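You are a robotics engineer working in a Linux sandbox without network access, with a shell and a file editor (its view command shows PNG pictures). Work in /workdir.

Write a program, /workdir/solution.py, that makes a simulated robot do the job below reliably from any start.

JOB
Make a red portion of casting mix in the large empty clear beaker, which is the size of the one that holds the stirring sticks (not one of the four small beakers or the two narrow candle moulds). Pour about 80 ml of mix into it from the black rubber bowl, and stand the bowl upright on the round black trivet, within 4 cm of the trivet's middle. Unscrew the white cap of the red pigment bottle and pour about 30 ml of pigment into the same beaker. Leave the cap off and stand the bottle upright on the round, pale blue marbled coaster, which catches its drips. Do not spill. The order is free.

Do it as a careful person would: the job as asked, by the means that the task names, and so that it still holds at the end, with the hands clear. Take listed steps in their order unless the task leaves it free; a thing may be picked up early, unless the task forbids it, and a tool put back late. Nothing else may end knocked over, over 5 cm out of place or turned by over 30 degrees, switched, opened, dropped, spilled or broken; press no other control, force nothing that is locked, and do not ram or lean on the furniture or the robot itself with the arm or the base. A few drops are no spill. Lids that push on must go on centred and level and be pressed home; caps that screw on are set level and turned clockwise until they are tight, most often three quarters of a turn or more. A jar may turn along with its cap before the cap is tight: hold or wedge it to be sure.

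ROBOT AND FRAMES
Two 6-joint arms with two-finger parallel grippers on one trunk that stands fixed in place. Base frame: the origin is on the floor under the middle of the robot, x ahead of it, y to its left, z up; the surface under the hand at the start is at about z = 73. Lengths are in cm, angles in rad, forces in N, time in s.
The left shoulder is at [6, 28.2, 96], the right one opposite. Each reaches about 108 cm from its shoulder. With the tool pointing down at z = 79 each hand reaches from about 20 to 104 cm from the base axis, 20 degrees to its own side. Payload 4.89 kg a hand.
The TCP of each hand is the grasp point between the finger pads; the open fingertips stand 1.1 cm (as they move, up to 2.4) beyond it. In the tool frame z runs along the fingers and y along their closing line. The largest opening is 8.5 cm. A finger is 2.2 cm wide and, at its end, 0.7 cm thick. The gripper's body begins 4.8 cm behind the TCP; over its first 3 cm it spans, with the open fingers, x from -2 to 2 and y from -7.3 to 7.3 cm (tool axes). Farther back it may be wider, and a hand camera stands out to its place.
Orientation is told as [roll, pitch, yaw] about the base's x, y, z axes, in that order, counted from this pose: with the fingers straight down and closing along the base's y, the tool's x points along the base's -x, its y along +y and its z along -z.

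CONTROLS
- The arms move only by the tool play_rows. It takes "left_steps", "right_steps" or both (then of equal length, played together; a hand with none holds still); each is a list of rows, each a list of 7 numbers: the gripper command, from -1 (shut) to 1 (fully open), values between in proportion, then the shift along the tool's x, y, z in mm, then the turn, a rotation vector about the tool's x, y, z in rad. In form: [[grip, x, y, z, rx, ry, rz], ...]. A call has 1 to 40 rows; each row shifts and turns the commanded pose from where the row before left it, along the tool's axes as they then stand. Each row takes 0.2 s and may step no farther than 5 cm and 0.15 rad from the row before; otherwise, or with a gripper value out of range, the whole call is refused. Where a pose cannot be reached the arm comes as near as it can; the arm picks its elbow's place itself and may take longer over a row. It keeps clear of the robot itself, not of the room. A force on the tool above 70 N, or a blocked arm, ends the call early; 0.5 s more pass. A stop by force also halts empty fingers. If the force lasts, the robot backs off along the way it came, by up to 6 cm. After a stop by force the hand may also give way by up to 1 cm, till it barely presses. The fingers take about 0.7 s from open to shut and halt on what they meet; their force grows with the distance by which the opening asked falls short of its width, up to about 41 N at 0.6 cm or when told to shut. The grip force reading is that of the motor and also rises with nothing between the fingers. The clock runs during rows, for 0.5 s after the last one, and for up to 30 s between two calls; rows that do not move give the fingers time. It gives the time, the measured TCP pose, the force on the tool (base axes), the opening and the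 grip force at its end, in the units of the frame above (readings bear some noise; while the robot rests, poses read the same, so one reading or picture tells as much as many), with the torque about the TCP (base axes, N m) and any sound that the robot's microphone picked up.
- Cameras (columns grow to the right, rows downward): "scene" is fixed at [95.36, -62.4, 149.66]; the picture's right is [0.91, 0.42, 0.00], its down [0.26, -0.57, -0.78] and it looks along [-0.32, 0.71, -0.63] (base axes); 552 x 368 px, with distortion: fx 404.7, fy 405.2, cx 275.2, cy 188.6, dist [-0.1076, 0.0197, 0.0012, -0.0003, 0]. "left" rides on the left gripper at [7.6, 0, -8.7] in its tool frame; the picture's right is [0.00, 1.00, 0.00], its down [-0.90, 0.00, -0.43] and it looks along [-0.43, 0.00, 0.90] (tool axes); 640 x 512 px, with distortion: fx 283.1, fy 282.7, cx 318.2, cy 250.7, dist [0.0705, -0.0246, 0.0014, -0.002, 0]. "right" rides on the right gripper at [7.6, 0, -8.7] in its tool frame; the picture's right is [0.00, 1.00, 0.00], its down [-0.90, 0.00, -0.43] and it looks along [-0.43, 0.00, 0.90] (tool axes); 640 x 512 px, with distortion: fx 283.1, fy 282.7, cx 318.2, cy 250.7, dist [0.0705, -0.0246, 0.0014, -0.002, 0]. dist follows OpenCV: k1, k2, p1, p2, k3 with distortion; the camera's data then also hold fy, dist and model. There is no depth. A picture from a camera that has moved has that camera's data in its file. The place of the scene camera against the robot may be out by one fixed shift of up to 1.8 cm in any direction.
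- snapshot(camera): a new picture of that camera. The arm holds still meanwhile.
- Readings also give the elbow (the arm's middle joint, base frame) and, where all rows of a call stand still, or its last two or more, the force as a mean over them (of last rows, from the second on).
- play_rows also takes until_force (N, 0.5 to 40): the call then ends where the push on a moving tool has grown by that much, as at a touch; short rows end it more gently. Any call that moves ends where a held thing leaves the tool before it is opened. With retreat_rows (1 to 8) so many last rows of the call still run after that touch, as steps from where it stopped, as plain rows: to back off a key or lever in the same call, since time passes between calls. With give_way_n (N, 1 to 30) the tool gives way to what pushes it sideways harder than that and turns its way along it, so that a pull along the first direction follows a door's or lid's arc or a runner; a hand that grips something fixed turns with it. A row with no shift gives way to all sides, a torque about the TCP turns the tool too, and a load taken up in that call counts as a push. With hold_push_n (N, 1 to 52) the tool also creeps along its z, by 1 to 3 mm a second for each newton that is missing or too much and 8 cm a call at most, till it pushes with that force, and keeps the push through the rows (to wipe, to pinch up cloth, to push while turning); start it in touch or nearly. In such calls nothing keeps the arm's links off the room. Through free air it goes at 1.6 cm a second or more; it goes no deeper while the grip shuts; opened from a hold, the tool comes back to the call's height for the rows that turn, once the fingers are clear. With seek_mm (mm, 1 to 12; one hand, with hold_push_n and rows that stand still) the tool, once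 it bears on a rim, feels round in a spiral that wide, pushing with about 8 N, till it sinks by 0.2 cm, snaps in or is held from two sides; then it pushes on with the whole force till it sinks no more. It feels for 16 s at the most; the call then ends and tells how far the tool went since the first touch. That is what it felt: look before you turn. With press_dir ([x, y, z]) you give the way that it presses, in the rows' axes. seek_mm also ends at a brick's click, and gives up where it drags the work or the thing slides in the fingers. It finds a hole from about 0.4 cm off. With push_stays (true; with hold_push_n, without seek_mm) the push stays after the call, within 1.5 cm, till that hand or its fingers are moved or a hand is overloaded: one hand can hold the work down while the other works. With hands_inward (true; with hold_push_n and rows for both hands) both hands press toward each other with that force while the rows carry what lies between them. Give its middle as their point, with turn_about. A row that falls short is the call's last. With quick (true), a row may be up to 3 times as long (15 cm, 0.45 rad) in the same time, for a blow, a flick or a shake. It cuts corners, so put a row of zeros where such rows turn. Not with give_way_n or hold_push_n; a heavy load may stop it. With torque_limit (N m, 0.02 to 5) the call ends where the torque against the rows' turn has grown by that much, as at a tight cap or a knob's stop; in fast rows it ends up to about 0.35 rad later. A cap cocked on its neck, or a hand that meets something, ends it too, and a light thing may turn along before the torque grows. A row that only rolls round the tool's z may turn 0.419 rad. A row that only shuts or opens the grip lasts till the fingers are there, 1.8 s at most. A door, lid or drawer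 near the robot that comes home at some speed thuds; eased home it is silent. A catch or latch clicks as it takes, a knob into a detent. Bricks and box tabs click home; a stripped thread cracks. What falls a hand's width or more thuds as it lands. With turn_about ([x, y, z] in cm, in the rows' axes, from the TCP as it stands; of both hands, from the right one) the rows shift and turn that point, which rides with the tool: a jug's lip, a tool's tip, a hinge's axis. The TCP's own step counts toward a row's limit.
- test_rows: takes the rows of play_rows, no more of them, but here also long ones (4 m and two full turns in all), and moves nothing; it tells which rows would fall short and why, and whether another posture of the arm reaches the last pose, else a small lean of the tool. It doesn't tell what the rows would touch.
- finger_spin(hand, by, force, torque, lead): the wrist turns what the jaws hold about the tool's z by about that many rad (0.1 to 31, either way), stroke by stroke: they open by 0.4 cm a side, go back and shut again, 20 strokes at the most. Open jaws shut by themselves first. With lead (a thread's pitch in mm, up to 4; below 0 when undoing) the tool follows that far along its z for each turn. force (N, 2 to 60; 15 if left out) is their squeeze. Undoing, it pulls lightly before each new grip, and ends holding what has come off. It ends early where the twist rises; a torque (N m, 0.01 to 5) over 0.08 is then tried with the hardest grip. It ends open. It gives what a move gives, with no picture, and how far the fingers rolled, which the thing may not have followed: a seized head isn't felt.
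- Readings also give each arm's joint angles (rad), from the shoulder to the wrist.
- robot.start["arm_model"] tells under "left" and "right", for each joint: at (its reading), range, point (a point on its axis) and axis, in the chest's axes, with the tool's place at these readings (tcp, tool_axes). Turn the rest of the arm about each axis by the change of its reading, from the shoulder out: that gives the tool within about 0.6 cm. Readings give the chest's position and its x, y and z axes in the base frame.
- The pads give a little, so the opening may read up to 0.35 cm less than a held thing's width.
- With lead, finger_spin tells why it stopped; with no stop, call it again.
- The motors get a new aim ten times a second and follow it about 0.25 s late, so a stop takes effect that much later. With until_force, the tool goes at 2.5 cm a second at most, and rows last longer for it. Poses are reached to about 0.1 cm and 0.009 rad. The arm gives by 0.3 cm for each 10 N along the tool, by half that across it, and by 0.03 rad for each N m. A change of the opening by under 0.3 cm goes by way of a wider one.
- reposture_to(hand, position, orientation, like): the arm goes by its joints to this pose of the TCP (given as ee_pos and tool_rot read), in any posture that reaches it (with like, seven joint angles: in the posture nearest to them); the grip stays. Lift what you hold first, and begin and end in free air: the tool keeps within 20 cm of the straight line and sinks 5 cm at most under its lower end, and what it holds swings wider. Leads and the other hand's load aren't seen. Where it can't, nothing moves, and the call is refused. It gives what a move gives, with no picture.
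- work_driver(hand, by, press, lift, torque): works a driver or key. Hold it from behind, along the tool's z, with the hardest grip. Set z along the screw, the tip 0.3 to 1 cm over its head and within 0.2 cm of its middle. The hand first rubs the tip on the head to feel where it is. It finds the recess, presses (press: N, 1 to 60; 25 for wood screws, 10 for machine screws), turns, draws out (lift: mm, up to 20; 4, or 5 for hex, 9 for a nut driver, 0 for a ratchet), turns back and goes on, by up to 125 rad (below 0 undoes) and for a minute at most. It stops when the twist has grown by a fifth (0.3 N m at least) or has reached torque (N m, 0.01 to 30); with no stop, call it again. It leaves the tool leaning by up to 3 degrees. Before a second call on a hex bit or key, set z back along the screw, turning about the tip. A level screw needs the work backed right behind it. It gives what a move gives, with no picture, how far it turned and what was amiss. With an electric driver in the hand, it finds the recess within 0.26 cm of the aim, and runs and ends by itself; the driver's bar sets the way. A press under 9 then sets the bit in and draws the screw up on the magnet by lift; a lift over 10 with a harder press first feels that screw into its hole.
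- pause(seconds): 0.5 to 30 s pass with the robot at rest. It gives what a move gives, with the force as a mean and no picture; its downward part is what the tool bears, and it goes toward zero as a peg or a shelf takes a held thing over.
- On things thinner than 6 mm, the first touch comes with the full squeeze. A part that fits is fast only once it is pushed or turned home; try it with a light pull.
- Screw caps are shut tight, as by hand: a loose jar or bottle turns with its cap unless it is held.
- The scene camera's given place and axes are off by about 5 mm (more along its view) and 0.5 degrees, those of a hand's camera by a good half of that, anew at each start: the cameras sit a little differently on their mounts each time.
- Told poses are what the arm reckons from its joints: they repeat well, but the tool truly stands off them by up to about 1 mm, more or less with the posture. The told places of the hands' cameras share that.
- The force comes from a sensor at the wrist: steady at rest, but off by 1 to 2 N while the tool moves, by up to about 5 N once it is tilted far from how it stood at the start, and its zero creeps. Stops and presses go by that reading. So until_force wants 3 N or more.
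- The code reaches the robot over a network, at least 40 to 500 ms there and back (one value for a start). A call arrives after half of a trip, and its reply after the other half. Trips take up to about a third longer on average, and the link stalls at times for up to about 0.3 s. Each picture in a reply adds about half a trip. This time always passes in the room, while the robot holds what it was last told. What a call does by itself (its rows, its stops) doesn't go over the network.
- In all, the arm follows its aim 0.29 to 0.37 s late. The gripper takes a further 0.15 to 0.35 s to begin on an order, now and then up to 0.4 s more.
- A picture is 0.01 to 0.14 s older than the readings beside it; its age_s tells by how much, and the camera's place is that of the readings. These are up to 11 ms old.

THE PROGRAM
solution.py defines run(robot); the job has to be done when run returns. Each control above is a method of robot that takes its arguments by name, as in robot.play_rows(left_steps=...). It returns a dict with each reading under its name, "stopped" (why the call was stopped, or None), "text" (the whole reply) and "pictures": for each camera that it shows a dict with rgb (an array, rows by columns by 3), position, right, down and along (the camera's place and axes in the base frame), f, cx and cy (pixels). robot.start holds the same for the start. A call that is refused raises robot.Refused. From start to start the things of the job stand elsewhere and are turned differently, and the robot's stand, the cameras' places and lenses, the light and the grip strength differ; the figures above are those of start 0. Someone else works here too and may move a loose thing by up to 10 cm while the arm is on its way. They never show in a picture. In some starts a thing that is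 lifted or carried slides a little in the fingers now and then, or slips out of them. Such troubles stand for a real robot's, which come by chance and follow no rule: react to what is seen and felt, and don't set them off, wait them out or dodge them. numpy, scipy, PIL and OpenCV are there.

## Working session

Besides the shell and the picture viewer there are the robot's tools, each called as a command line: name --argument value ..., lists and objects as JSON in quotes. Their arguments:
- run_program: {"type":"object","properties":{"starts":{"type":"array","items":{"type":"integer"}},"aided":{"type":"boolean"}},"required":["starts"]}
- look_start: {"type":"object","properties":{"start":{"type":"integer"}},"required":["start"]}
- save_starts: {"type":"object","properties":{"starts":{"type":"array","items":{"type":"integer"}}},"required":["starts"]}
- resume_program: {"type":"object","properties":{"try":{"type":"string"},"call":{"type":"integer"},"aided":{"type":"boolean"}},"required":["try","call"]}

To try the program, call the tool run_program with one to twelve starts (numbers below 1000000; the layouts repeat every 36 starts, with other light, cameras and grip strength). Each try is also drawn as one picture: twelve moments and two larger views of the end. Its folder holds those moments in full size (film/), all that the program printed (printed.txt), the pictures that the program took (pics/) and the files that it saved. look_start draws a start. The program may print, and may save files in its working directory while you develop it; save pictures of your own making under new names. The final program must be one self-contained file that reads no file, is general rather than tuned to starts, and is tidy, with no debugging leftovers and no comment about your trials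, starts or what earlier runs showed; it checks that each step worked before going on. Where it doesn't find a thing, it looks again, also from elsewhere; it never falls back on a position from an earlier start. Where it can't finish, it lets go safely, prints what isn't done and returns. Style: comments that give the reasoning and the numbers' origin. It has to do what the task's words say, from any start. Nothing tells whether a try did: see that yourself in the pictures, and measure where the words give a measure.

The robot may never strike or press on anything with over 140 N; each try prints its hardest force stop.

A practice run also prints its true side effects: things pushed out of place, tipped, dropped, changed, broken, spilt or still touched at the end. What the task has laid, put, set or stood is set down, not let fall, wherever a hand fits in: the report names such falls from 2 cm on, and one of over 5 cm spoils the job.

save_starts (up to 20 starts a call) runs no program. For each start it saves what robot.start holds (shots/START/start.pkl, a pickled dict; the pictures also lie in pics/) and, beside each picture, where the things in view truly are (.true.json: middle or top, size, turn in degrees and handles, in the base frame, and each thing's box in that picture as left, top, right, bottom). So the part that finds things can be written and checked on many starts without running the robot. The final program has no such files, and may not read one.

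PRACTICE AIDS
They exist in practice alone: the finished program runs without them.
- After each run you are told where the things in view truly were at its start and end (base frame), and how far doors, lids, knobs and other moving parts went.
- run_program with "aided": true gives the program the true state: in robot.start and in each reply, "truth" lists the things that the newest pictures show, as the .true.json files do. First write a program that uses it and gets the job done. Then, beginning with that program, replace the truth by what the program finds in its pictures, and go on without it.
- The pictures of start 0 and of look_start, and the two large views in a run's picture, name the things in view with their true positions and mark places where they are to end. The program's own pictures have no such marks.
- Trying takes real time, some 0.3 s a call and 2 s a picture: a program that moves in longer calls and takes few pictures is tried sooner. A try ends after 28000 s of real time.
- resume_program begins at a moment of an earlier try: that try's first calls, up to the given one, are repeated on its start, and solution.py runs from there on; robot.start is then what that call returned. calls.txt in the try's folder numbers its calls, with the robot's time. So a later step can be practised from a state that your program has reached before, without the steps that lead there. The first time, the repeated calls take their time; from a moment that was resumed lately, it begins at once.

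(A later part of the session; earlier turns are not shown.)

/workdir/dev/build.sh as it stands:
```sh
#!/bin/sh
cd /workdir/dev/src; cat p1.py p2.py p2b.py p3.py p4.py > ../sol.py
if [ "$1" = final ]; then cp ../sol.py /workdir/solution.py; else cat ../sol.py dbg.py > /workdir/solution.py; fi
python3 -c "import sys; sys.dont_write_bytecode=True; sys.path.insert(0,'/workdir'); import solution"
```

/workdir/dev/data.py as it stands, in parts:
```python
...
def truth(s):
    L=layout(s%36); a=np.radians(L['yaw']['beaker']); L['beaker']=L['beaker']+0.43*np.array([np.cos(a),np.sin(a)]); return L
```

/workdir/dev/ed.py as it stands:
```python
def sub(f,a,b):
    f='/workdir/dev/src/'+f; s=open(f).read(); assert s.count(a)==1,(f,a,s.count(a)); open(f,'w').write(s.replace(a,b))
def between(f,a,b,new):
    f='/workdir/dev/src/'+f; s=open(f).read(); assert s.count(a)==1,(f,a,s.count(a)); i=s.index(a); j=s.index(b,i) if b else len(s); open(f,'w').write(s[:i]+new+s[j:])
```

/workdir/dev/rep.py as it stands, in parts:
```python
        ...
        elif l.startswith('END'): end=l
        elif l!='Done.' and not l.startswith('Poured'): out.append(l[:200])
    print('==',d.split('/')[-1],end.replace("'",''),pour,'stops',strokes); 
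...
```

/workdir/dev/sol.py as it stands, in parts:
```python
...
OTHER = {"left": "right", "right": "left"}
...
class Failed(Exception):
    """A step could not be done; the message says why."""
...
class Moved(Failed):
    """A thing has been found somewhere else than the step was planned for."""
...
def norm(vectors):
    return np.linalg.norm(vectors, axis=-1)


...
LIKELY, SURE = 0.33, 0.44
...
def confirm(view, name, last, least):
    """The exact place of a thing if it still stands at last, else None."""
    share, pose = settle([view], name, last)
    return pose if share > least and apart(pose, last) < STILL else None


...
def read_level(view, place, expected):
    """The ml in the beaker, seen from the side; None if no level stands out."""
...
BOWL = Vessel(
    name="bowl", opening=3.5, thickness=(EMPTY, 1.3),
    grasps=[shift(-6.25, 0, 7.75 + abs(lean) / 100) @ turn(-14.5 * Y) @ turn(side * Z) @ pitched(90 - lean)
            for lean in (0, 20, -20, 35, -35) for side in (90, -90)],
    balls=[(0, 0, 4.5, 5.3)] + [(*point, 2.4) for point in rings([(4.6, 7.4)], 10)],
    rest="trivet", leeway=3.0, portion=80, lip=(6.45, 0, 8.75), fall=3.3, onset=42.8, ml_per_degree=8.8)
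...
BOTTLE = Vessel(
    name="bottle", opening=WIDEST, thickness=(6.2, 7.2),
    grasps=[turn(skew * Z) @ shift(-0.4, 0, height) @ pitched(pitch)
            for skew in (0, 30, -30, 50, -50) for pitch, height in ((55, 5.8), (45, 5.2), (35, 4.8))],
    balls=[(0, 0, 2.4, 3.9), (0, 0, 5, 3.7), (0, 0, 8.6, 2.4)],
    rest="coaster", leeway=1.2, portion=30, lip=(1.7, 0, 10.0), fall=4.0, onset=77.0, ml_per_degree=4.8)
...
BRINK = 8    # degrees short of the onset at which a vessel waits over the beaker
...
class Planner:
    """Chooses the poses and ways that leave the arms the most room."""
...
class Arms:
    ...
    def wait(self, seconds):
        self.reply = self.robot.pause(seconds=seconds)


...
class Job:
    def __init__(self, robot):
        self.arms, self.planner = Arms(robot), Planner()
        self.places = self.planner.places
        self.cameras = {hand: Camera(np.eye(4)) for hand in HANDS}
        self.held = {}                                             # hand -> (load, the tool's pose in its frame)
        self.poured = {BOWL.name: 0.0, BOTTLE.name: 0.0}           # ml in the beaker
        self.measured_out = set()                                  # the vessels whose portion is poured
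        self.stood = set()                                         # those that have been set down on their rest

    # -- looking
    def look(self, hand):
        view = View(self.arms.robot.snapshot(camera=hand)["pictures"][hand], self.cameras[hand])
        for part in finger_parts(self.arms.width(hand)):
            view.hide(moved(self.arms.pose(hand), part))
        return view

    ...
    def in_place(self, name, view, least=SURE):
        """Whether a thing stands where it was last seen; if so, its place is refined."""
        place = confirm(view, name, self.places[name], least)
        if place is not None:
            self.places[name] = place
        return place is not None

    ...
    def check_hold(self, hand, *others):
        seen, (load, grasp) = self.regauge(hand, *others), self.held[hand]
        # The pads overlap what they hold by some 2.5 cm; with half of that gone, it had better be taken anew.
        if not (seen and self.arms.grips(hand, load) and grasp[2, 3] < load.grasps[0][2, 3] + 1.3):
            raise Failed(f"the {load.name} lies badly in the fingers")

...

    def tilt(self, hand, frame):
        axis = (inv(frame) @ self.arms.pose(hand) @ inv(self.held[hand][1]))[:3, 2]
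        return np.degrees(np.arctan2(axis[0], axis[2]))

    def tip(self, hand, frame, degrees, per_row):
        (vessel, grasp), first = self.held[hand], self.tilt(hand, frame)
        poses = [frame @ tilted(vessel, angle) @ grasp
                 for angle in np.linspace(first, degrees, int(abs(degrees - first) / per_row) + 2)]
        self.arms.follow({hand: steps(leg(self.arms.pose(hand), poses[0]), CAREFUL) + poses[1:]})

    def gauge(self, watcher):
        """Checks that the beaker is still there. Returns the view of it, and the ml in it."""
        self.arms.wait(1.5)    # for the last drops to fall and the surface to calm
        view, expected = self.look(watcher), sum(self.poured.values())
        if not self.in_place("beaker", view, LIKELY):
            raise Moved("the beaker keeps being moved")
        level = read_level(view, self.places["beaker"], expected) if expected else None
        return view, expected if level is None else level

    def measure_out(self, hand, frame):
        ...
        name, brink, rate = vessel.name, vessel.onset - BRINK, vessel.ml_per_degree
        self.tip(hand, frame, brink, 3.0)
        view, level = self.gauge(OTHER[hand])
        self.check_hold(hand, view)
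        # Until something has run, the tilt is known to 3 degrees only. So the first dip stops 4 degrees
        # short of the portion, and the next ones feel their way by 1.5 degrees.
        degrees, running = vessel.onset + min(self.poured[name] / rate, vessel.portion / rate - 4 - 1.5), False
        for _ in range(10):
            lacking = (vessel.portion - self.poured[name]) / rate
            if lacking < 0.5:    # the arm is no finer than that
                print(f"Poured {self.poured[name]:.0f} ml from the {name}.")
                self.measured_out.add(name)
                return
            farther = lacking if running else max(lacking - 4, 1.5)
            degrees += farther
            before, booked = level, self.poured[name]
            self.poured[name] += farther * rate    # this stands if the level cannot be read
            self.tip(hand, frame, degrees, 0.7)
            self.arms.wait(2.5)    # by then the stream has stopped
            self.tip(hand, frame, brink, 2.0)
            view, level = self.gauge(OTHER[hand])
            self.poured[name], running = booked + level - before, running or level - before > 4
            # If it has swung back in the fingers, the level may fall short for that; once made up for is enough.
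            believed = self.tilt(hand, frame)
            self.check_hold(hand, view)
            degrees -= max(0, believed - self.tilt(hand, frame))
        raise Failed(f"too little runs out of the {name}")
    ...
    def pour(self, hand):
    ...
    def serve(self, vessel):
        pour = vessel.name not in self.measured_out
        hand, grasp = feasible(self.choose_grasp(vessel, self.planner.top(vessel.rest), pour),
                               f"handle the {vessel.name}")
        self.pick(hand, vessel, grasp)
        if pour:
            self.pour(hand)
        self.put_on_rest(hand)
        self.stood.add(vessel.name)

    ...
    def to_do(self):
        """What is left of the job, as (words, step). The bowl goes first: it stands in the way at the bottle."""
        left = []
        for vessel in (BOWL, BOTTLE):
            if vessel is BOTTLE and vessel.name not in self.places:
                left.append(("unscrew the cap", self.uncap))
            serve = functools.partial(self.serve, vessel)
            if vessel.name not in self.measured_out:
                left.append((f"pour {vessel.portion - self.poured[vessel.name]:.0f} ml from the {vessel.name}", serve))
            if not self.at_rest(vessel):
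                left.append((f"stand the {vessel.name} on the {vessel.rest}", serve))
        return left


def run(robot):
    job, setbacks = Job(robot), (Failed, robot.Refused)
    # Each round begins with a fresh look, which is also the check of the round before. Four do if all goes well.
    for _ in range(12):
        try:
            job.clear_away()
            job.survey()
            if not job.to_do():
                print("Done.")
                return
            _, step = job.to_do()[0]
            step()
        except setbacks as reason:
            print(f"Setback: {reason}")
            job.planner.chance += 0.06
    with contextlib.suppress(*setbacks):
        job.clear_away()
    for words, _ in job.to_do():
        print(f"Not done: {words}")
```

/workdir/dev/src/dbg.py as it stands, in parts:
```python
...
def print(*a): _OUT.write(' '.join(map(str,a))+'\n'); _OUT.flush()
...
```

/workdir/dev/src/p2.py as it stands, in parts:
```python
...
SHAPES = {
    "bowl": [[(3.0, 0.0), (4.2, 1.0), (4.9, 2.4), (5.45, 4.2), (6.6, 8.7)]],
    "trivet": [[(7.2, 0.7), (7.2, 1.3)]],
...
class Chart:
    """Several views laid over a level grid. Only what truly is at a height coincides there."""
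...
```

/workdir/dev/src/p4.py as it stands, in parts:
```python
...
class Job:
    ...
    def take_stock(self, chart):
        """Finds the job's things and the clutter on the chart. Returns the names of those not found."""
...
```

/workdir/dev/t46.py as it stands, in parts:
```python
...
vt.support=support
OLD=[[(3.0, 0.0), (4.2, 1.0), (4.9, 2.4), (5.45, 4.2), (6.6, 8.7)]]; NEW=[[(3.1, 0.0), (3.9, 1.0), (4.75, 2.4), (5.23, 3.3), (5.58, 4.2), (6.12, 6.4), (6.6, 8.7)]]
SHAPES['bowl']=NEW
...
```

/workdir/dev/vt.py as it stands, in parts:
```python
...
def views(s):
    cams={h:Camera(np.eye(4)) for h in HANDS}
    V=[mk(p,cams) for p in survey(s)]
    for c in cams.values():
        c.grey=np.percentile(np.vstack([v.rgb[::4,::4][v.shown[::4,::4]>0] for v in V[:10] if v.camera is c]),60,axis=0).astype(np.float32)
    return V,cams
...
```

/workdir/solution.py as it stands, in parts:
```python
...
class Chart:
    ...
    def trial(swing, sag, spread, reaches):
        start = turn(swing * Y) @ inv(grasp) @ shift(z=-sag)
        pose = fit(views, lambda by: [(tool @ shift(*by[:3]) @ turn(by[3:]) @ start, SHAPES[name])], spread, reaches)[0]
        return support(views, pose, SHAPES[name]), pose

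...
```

```bash
cd /workdir/dev; cp -r src src_v2; python3 - <<'E'
from ed import *
sub('p2.py','[[(3.0, 0.0), (4.2, 1.0), (4.9, 2.4), (5.45, 4.2), (6.6, 8.7)]]','[[(3.1, 0.0), (3.9, 1.0), (4.75, 2.4), (5.23, 3.3), (5.58, 4.2), (6.12, 6.4), (6.6, 8.7)]]')
sub('p4.py','''        self.held = {}                                             # hand -> (load, the tool's pose in its frame)
        self.poured = {BOWL.name: 0.0, BOTTLE.name: 0.0}           # ml in the beaker
        self.measured_out = set()                                  # the vessels whose portion is poured
        self.stood = set()                                         # those that have been set down on their rest
''','''        self.held = {}                                      # hand -> (load, the tool's pose in its frame)
        self.poured = {BOWL.name: 0.0, BOTTLE.name: 0.0}    # ml in the beaker
        self.stood = set()                                  # the vessels that have been set down on their rest
''')
sub('p4.py','''        if not self.in_place("beaker", view, LIKELY):
            raise Moved''','''        # Its place is kept as it is: under a filled beaker, the shadow can pass for the foot.
        if confirm(view, "beaker", self.places["beaker"], LIKELY) is None:
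            raise Moved''')
sub('p4.py','''    def tilt(self, hand, frame):''','''    def lacking(self, vessel):
        """By how many degrees of tilt its portion falls short. Under half a degree is none: the arm is no finer."""
        degrees = (vessel.portion - self.poured[vessel.name]) / vessel.ml_per_degree
        return degrees if degrees > 0.5 else 0

    def tilt(self, hand, frame):''')
between('p4.py','''            lacking = (vessel.portion - self.poured[name]) / rate''','''            self.arms.wait(2.5)''','''            lacking = self.lacking(vessel)
            if not lacking:
                return
            farther = lacking if running else max(lacking - 4, 1.5)
            degrees += farther
            self.tip(hand, frame, degrees, 0.7)
            before, booked = level, self.poured[name]
            self.poured[name] += farther * rate    # this stands if the level cannot be read
''')
sub('p4.py','pour = vessel.name not in self.measured_out','pour = self.lacking(vessel) > 0')
sub('p4.py','if vessel.name not in self.measured_out:','if self.lacking(vessel):')
sub('p4.py','print("Done.")','print("Done: the beaker holds {bowl:.0f} ml of mix and {bottle:.0f} ml of pigment.".format(**job.poured))')
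E
sed -i "s/elif l!='Done.' and/elif not l.startswith('Done') and/" rep.py; grep -n measured_out src/*.py ks.py mc.py; ./build.sh; awk 'length>120' sol.py; sed -n '/def lacking/,/def pour(/p' src/p4.py; OMP_NUM_THREADS=1 python3 ks.py "range(0,36,5)"
```

```text
                print("Done: the beaker holds {bowl:.0f} ml of mix and {bottle:.0f} ml of pigment.".format(**job.poured))
    def lacking(self, vessel):
        """By how many degrees of tilt its portion falls short. Under half a degree is none: the arm is no finer."""
        degrees = (vessel.portion - self.poured[vessel.name]) / vessel.ml_per_degree
        return degrees if degrees > 0.5 else 0

    def tilt(self, hand, frame):
        axis = (inv(frame) @ self.arms.pose(hand) @ inv(self.held[hand][1]))[:3, 2]
        return np.degrees(np.arctan2(axis[0], axis[2]))

    def tip(self, hand, frame, degrees, per_row):
        (vessel, grasp), first = self.held[hand], self.tilt(hand, frame)
        poses = [frame @ tilted(vessel, angle) @ grasp
                 for angle in np.linspace(first, degrees, int(abs(degrees - first) / per_row) + 2)]
        self.arms.follow({hand: steps(leg(self.arms.pose(hand), poses[0]), CAREFUL) + poses[1:]})

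    def gauge(self, watcher):
        """Checks that the beaker is still there. Returns the view of it, and the ml in it."""
        self.arms.wait(1.5)    # for the last drops to fall and the surface to calm
        view, expected = self.look(watcher), sum(self.poured.values())
        # Its place is kept as it is: under a filled beaker, the shadow can pass for the foot.
        if confirm(view, "beaker", self.places["beaker"], LIKELY) is None:
            raise Moved("the beaker keeps being moved")
        level = read_level(view, self.places["beaker"], expected) if expected else None
        return view, expected if level is None else level

    def measure_out(self, hand, frame):
        """Tips the vessel in a few dips, each a little farther, and has the other hand read the level between."""
        vessel, _ = self.held[hand]
        name, brink, rate = vessel.name, vessel.onset - BRINK, vessel.ml_per_degree
        self.tip(hand, frame, brink, 3.0)
        view, level = self.gauge(OTHER[hand])
        self.check_hold(hand, view)
        # Until something has run, the tilt is known to 3 degrees only. So the first dip stops 4 degrees
        # short of the portion, and the next ones feel their way by 1.5 degrees.
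        degrees, running = vessel.onset + min(self.poured[name] / rate, vessel.portion / rate - 4 - 1.5), False
        for _ in range(10):
            lacking = self.lacking(vessel)
            if not lacking:
                return
            farther = lacking if running else max(lacking - 4, 1.5)
            degrees += farther
            self.tip(hand, frame, degrees, 0.7)
            before, booked = level, self.poured[name]
            self.poured[name] += farther * rate    # this stands if the level cannot be read
            self.arms.wait(2.5)    # by then the stream has stopped
            self.tip(hand, frame, brink, 2.0)
            view, level = self.gauge(OTHER[hand])
            self.poured[name], running = booked + level - before, running or level - before > 4
            # If it has swung back in the fingers, the level may fall short for that; once made up for is enough.
            believed = self.tilt(hand, frame)
            self.check_hold(hand, view)
            degrees -= max(0, believed - self.tilt(hand, frame))
        raise Failed(f"too little runs out of the {name}")

    @again_if_moved
    def pour(self, hand):Traceback (most recent call last):
  File "/workdir/dev/ks.py", line 42, in <module>
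    for k in eval(sys.argv[1]): sim(k)
                                ~~~^^^
  File "/workdir/dev/ks.py", line 39, in sim
    g['print']=pr; run(rob); del g['print']
                   ~~~^^^^^
  File "<string>", line 1291, in run
  File "<string>", line 1175, in serve
  File "<string>", line 891, in persistent
  File "<string>", line 1164, in pour
  File "<string>", line 1131, in measure_out
  File "<string>", line 1121, in gauge
  File "<string>", line 382, in confirm
  File "<string>", line 360, in settle
  File "<string>", line 314, in fit
  File "<string>", line 268, in edges_near
  File "<string>", line 251, in outline
AttributeError: 'int' object has no attribute 'pixels'
```

```bash
cd /workdir/dev; grep -n -B6 -A4 "tight move" /workdir/runs/019_start{192,203,206}/log.txt | cut -d/ -f4- | cut -c1-170 | head -70
```

```text
019_start192/log.txt-44-    stock [] bowl[52.3, -47.6, 74.4]0.63 beaker[46.31, -2.12, 73.0]0.61 trivet[52.4, -47.6, 73.0]0.50 coaster[86.75, 23.2, 73.0]0.68 bottle[52.32,
019_start192/log.txt-45-351 > pick ( left bottle P[-0.4, 0.0, 4.8][0.0, 125.0, 0.0])
019_start192/log.txt-46-364   confirm pic64 bottle 0.67 [0.07 0.14]
019_start192/log.txt-47-366   confirm pic65 bottle 0.76 [-0.14 -0.09]
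019_start192/log.txt-48-376   regauge pic66 1v 0.68 0.68 [ 0.2  -0.09  0.05] [ 0.1 -0.8 -0.1] 6.53  
019_start192/log.txt-49-376 > pour ( left)
019_start192/log.txt:50:      tight move the right arm -10.0
019_start192/log.txt:51:      tight move the right arm -10.0
019_start192/log.txt-52-388   confirm pic67 beaker 0.60 [-0.1  -0.01]
019_start192/log.txt-53-390   confirm pic68 beaker 0.46 [0.06 0.02]
019_start192/log.txt-54-390   regauge pic69 1v 0.78 0.78 [-0.03  0.02 -0.06] [-0.2 -0.4  0.2] 6.53  
019_start192/log.txt-55-399   confirm pic70 beaker 0.47 [-0.02 -0.02]
--
019_start203/log.txt-37-    stock [] bowl[61.6, -22.27, 74.4]0.57 beaker[49.29, -4.08, 73.0]0.58 trivet[61.86, -22.28, 73.0]0.53 coaster[94.68, 12.84, 73.0]0.69 bottle[75
019_start203/log.txt-38-322 > pick ( left bottle P[-0.4, 0.0, 4.8][0.0, 125.0, 0.0])
019_start203/log.txt-39-333   confirm pic60 bottle 0.73 [0.1 0.1]
019_start203/log.txt-40-335   confirm pic61 bottle 0.73 [-0.15 -0.01]
019_start203/log.txt-41-345   regauge pic62 1v 0.77 0.77 [ 0.08 -0.06  0.1 ] [ 0.  -0.8 -0. ] 6.69  
019_start203/log.txt-42-345 > pour ( left)
019_start203/log.txt:43:      tight move the right arm -10.0
019_start203/log.txt-44-356   confirm pic63 beaker 0.61 [-0.1  -0.03]
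019_start203/log.txt-45-360   confirm pic64 beaker 0.47 [-0.02 -0.06]
019_start203/log.txt-46-360   regauge pic65 1v 0.84 0.84 [-0.01 -0.08  0.04] [ 0.  -0.9  0. ] 6.69  
019_start203/log.txt-47-368   confirm pic66 beaker 0.44 [0.03 0.01]
--
019_start206/log.txt-1-    stock [] bowl[82.21, -4.7, 75.9]0.67 beaker[39.65, -2.4, 73.0]0.55 trivet[47.74, -42.65, 73.0]0.84 coaster[72.61, 12.91, 73.0]0.74 capped bottl
019_start206/log.txt-2-45 > pick ( right bowl P[-6.25, 0.0, 7.75][-119.6, 119.6, -15.2])
019_start206/log.txt-3-59   confirm pic14 bowl 0.76 [ 0.27 -0.09]
019_start206/log.txt-4-62   confirm pic15 bowl 0.68 [-0.14  0.07]
019_start206/log.txt-5-73   regauge pic16 1v 0.78 0.78 [0.03 0.04 0.05] [ 1.3  0.5 -0. ] 0.48  
019_start206/log.txt-6-73 > pour ( right)
019_start206/log.txt:7:      tight move the left arm -10.0
019_start206/log.txt:8:      tight move the left arm -10.0
019_start206/log.txt-9-86   confirm pic17 beaker 0.68 [ 0.06 -0.02]
019_start206/log.txt-10-90   confirm pic18 beaker 0.67 [ 0.02 -0.02]
019_start206/log.txt-11-90   regauge pic19 1v 0.79 0.79 [ 0.1  -0.11 -0.18] [0.1 1.  0.2] 0.31  
019_start206/log.txt-12-98   confirm pic20 beaker 0.72 [-0.04  0.03]
```

```bash
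cd /workdir/dev; python3 - <<'E'
from ed import *
sub('p4.py','''        self.poured = {BOWL.name: 0.0, BOTTLE.name: 0.0}    # ml in the beaker
''','''        self.poured = {BOWL.name: 0.0, BOTTLE.name: 0.0}    # ml from each vessel
        self.level = 0.0                                    # ml in the beaker
''')
between('p4.py','    def gauge(self, watcher):','    @again_if_moved\n    def pour(','''    def gauge(self, watcher, name):
        """Checks that the beaker is still there, and books its level to the named vessel. Returns the view."""
        self.arms.wait(1.5)    # for the last drops to fall and the surface to calm
        view = self.look(watcher)
        # Its place is kept as it is: under a filled beaker, the shadow can pass for the foot.
        if confirm(view, "beaker", self.places["beaker"], LIKELY) is None:
            raise Moved("the beaker keeps being moved")
        level = read_level(view, self.places["beaker"], self.level) if self.level else None
        if level is not None:
            if self.poured[name]:    # else this is the level that its portion counts from
                self.poured[name] += level - self.level
            self.level = level
        return view

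    def measure_out(self, hand, frame):
        """Tips the vessel in a few dips, each a little farther, and has the other hand read the level between."""
        vessel, _ = self.held[hand]
        name, brink, rate = vessel.name, vessel.onset - BRINK, vessel.ml_per_degree
        self.tip(hand, frame, brink, 3.0)
        self.check_hold(hand, self.gauge(OTHER[hand], name))
        # Until something has run, the tilt is known to 3 degrees only. So the first dip stops 4 degrees
        # short of the portion, and the next ones feel their way by 1.5 degrees.
        degrees, running = vessel.onset + min(self.poured[name] / rate, vessel.portion / rate - 4 - 1.5), False
        for _ in range(10):
            lacking, before = self.lacking(vessel), self.level
            if not lacking:
                return
            farther = lacking if running else max(lacking - 4, 1.5)
            degrees += farther
            self.tip(hand, frame, degrees, 0.7)
            # This reckoning stands if the level cannot be read.
            self.poured[name] += farther * rate
            self.level += farther * rate
            self.arms.wait(2.5)    # by then the stream has stopped
            self.tip(hand, frame, brink, 2.0)
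            view = self.gauge(OTHER[hand], name)
            running = running or self.level > before + 4
            # If it has swung back in the fingers, the level may fall short for that; once made up for is enough.
            believed = self.tilt(hand, frame)
            self.check_hold(hand, view)
            degrees -= max(0, believed - self.tilt(hand, frame))
        raise Failed(f"too little runs out of the {name}")

''')
sub('p4.py','"Done: the beaker holds {bowl:.0f} ml of mix and {bottle:.0f} ml of pigment."','"Done, with {bowl:.0f} ml of mix and {bottle:.0f} ml of pigment."')
E
./build.sh; awk 'length>120' sol.py; cat ks.py
```

```text
import time,sys,traceback
exec(open('/workdir/dev/mc.py').read().split("if __name__=='__main__'")[0])
JARS=[(11.3,-43.4,4,9.5),(20.8,-46.9,4,9.5),(10.3,-52.4,4,9.5),(19.8,-55.9,4,9.5),(30.8,-51.4,4,9.5)]
class Rob:
    class Refused(Exception): pass
    def __init__(s): s.T={h:PARKED[h].copy() for h in HANDS}; s.w=dict.fromkeys(HANDS,8.5); s.t=0; s.start=s.rep(); s.jar=99; s.unreach=0; s.jump=0; s.arms=99
    def rep(s,st=None):
        r={'stopped':st,'clock':s.t}
        for h in HANDS: r[h+'_ee_pos']=s.T[h][:3,3].copy(); r[h+'_tool_rot']=Rotation.from_matrix((s.T[h]@FINGERS_DOWN)[:3,:3]).as_euler('xyz'); r[h+'_grip_width']=s.w[h]
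        return r
    def pause(s,seconds): s.t+=seconds; return s.rep()
    def play_rows(s,until_force=None,**k):
        who=[x.name for x in traceback.extract_stack()]; st=None
        for key,rows in k.items():
            h=key[:-6]; last=None; assert 0<len(rows)<=40
            if until_force==4 and 'set_down' in who: rows=rows[:len(rows)//2]; st='force'
            for r in rows:
                assert norm(r[1:4])<=50 and norm(r[4:])<=.15,(r,who)
                s.T[h]=s.T[h]@shift(*np.array(r[1:4])/10)@turn(np.degrees(r[4:])); a=solve_arm(h,s.T[h])
                if a is None: s.unreach+=1; s.where=who[-5:-2]
                else:
                    if last is not None: s.jump=max(s.jump,abs(a[0]-last).max())
                    last=a[0]; s.jar=min(s.jar,gap_to_posts(arm_balls(h,s.T[h],s.w[h]),s.jars))
            o=(rows[-1][0]+1)/2*8.5
            if o>0.01: s.w[h]=o
            elif who[-3]=='jaws': s.w[h]={3.5:.5,5.6:4.1,8.5:6.7}[round(s.w[h],1)]
        s.t+=.2*len(rows)+.7; return s.rep(st)
def sim(k):
    W,what=world(k%36,np.random.default_rng(k) if k>=36 else None); rob=Rob(); T=truth(k%36); notes=[]
    rob.jars=[(*(T['bowl']+T['sgn']*np.array(c[:2])),c[2],TABLE+c[3]) for c in JARS]
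    def stock(self,chart):
        if not self.places: self.places.update(W.places); self.planner.clutter=W.planner.clutter
        return []
    Job.take_stock=stock; Job.look=Job.look_past_load=lambda *a: 1; Job.in_place=Job.regauge=lambda *a: True
    g=globals(); g['read_level']=lambda *a: None; g['Chart']=lambda *a: None
    def pr(s):
        if s.startswith('Setback'): notes.append('/'.join(x.name for x in traceback.extract_tb(sys.exc_info()[2]) if x.name not in('run','persistent','feasible')))
        elif s.startswith('Not'): notes.append('NOT')
    g['print']=pr; run(rob); del g['print']
    if notes or rob.jar<1 or rob.unreach or rob.jump>.5: print(k,k%36,what,list(dict.fromkeys(notes)),'jar %.1f'%rob.jar if rob.jar<1 else '','unreach %d %s'%(rob.unreach,rob.where) if rob.unreach else '','jump %.2f'%rob.jump if rob.jump>.5 else '',flush=True)
if __name__=='__main__':
    for k in eval(sys.argv[1]): sim(k)
```

```bash
cd /workdir/dev; sed -i "s/g\['read_level'\]=lambda \*a: None;/g['read_level']=lambda *a: None; g['confirm']=lambda *a: 1;/" ks.py; (OMP_NUM_THREADS=1 python3 ks.py "range(0,36)" > o2.txt 2>&1; echo finished >> o2.txt) &
cat data.py | head -30
cat > t47.py <<'E'
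from vt import *
exec(open('/workdir/dev/src/p4.py').read())
worst={}
for s in range(36):
    try: V,cams=views(s)
    except Exception as e: print(s,'no data',e); continue
    J=Job.__new__(Job); J.planner=Planner(); J.places=J.planner.places; J.cameras=cams
    m=J.take_stock(Chart(V,(12,-75),(122,75),.3)); T=truth(s)
    if m: print(s,'missing',m); continue
    for n,k in (('bowl','bowl'),('capped bottle','bottle'),('beaker','beaker'),('trivet','trivet'),('coaster','coaster')):
        worst.setdefault(n,[]).append(norm(J.places[n][:2,3]-T[k if k in T else n]))
print({n:(len(v),np.mean(v).round(2),np.max(v).round(2)) for n,v in worst.items()})
E
OMP_NUM_THREADS=1 timeout 560 python3 t47.py; wait; cat o2.txt
```

```text
import pickle,glob,numpy as np,json
from lay import layout
from summ import load
SURV=[1,2,8,10,15,20,22,26,29,30,31,33]
def survey(s):
    return pickle.load(open(f'/workdir/runs/007_start{s}/shots.pkl','rb'))
def truth(s):
    L=layout(s%36); a=np.radians(L['yaw']['beaker']); L['beaker']=L['beaker']+0.43*np.array([np.cos(a),np.sin(a)]); return L
0 no data [Errno 2] No such file or directory: '/workdir/runs/007_start0/shots.pkl'
3 no data [Errno 2] No such file or directory: '/workdir/runs/007_start3/shots.pkl'
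4 no data [Errno 2] No such file or directory: '/workdir/runs/007_start4/shots.pkl'
5 no data [Errno 2] No such file or directory: '/workdir/runs/007_start5/shots.pkl'
6 no data [Errno 2] No such file or directory: '/workdir/runs/007_start6/shots.pkl'
7 no data [Errno 2] No such file or directory: '/workdir/runs/007_start7/shots.pkl'
9 no data [Errno 2] No such file or directory: '/workdir/runs/007_start9/shots.pkl'
11 no data [Errno 2] No such file or directory: '/workdir/runs/007_start11/shots.pkl'
12 no data [Errno 2] No such file or directory: '/workdir/runs/007_start12/shots.pkl'
13 no data [Errno 2] No such file or directory: '/workdir/runs/007_start13/shots.pkl'
14 no data [Errno 2] No such file or directory: '/workdir/runs/007_start14/shots.pkl'
16 no data [Errno 2] No such file or directory: '/workdir/runs/007_start16/shots.pkl'
17 no data [Errno 2] No such file or directory: '/workdir/runs/007_start17/shots.pkl'
18 no data [Errno 2] No such file or directory: '/workdir/runs/007_start18/shots.pkl'
19 no data [Errno 2] No such file or directory: '/workdir/runs/007_start19/shots.pkl'
21 no data [Errno 2] No such file or directory: '/workdir/runs/007_start21/shots.pkl'
23 no data [Errno 2] No such file or directory: '/workdir/runs/007_start23/shots.pkl'
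24 no data [Errno 2] No such file or directory: '/workdir/runs/007_start24/shots.pkl'
25 no data [Errno 2] No such file or directory: '/workdir/runs/007_start25/shots.pkl'
27 no data [Errno 2] No such file or directory: '/workdir/runs/007_start27/shots.pkl'
28 no data [Errno 2] No such file or directory: '/workdir/runs/007_start28/shots.pkl'
32 no data [Errno 2] No such file or directory: '/workdir/runs/007_start32/shots.pkl'
34 no data [Errno 2] No such file or directory: '/workdir/runs/007_start34/shots.pkl'
35 no data [Errno 2] No such file or directory: '/workdir/runs/007_start35/shots.pkl'
{'bowl': (12, np.float64(0.12), np.float64(0.27)), 'capped bottle': (12, np.float64(0.12), np.float64(0.25)), 'beaker': (12, np.float64(0.13), np.float64(0.22)), 'trivet': (12, np.float64(0.1), np.float64(0.16)), 'coaster': (12, np.float64(0.14), np.float64(0.26))}
finished
```

```bash
cd /workdir/dev; ./build.sh final; python3 - <<'E'
import ast,re,collections
s=open('/workdir/solution.py').read(); t=ast.parse(s)
loads=collections.Counter(n.id for n in ast.walk(t) if isinstance(n,ast.Name) and isinstance(n.ctx,ast.Load))
attrs=collections.Counter(n.attr for n in ast.walk(t) if isinstance(n,ast.Attribute) and isinstance(n.ctx,ast.Load))
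for n in ast.walk(t):
    if isinstance(n,(ast.FunctionDef,ast.ClassDef)) and not(loads[n.name] or attrs[n.name]) and n.name not in('run','__init__'): print('unused def',n.name)
    if isinstance(n,ast.alias) and not loads[(n.asname or n.name)]: print('unused import',n.name)
    if isinstance(n,ast.Attribute) and isinstance(n.ctx,ast.Store) and not attrs[n.attr]: print('unused attr',n.attr)
    if isinstance(n,ast.FunctionDef):
        L={x.id for x in ast.walk(n) if isinstance(x,ast.Name) and isinstance(x.ctx,ast.Load)}
        for x in ast.walk(n):
            nm=x.id if isinstance(x,ast.Name) and isinstance(x.ctx,ast.Store) else x.arg if isinstance(x,ast.arg) else None
            if nm and nm not in L and nm not in('_','self'): print('unused local',n.name,nm)
for n in t.body:
    if isinstance(n,ast.Assign):
        for x in ast.walk(n.targets[0]):
            if isinstance(x,ast.Name) and not loads[x.id]: print('unused const',x.id)
print(len(s.split('\n')),'lines'); print(re.findall(r'.*(?:open\(|pickle|truth|trial[s ]|print\().*',s))
E
md5sum /workdir/solution.py; ls /workdir
```

```text
unused const X
1304 lines
['def is_open(views, place):', '            self.places[BOTTLE.name if is_open(chart.views, found[bottle]) else CAPPED.name] = self.places.pop(bottle)', '                print("Done, with {bowl:.0f} ml of mix and {bottle:.0f} ml of pigment.".format(**job.poured))', '            print(f"Setback: {reason}")', '        print(f"Not done: {words}")']
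fd124b73484598a09e2b9f61a1abd673  /workdir/solution.py
dev
pics
runs
shots
solution.py
start0
```

```bash
cd /workdir/dev; python3 -c "
from ed import *
sub('p1.py','X, Y, Z = np.eye(3)','Y, Z = np.eye(3)[1:]')"; ./build.sh final; grep -n '\bX\b' /workdir/solution.py; md5sum /workdir/solution.py
```

```text
98eec34942220895c4e6c17f98eef750  /workdir/solution.py
```

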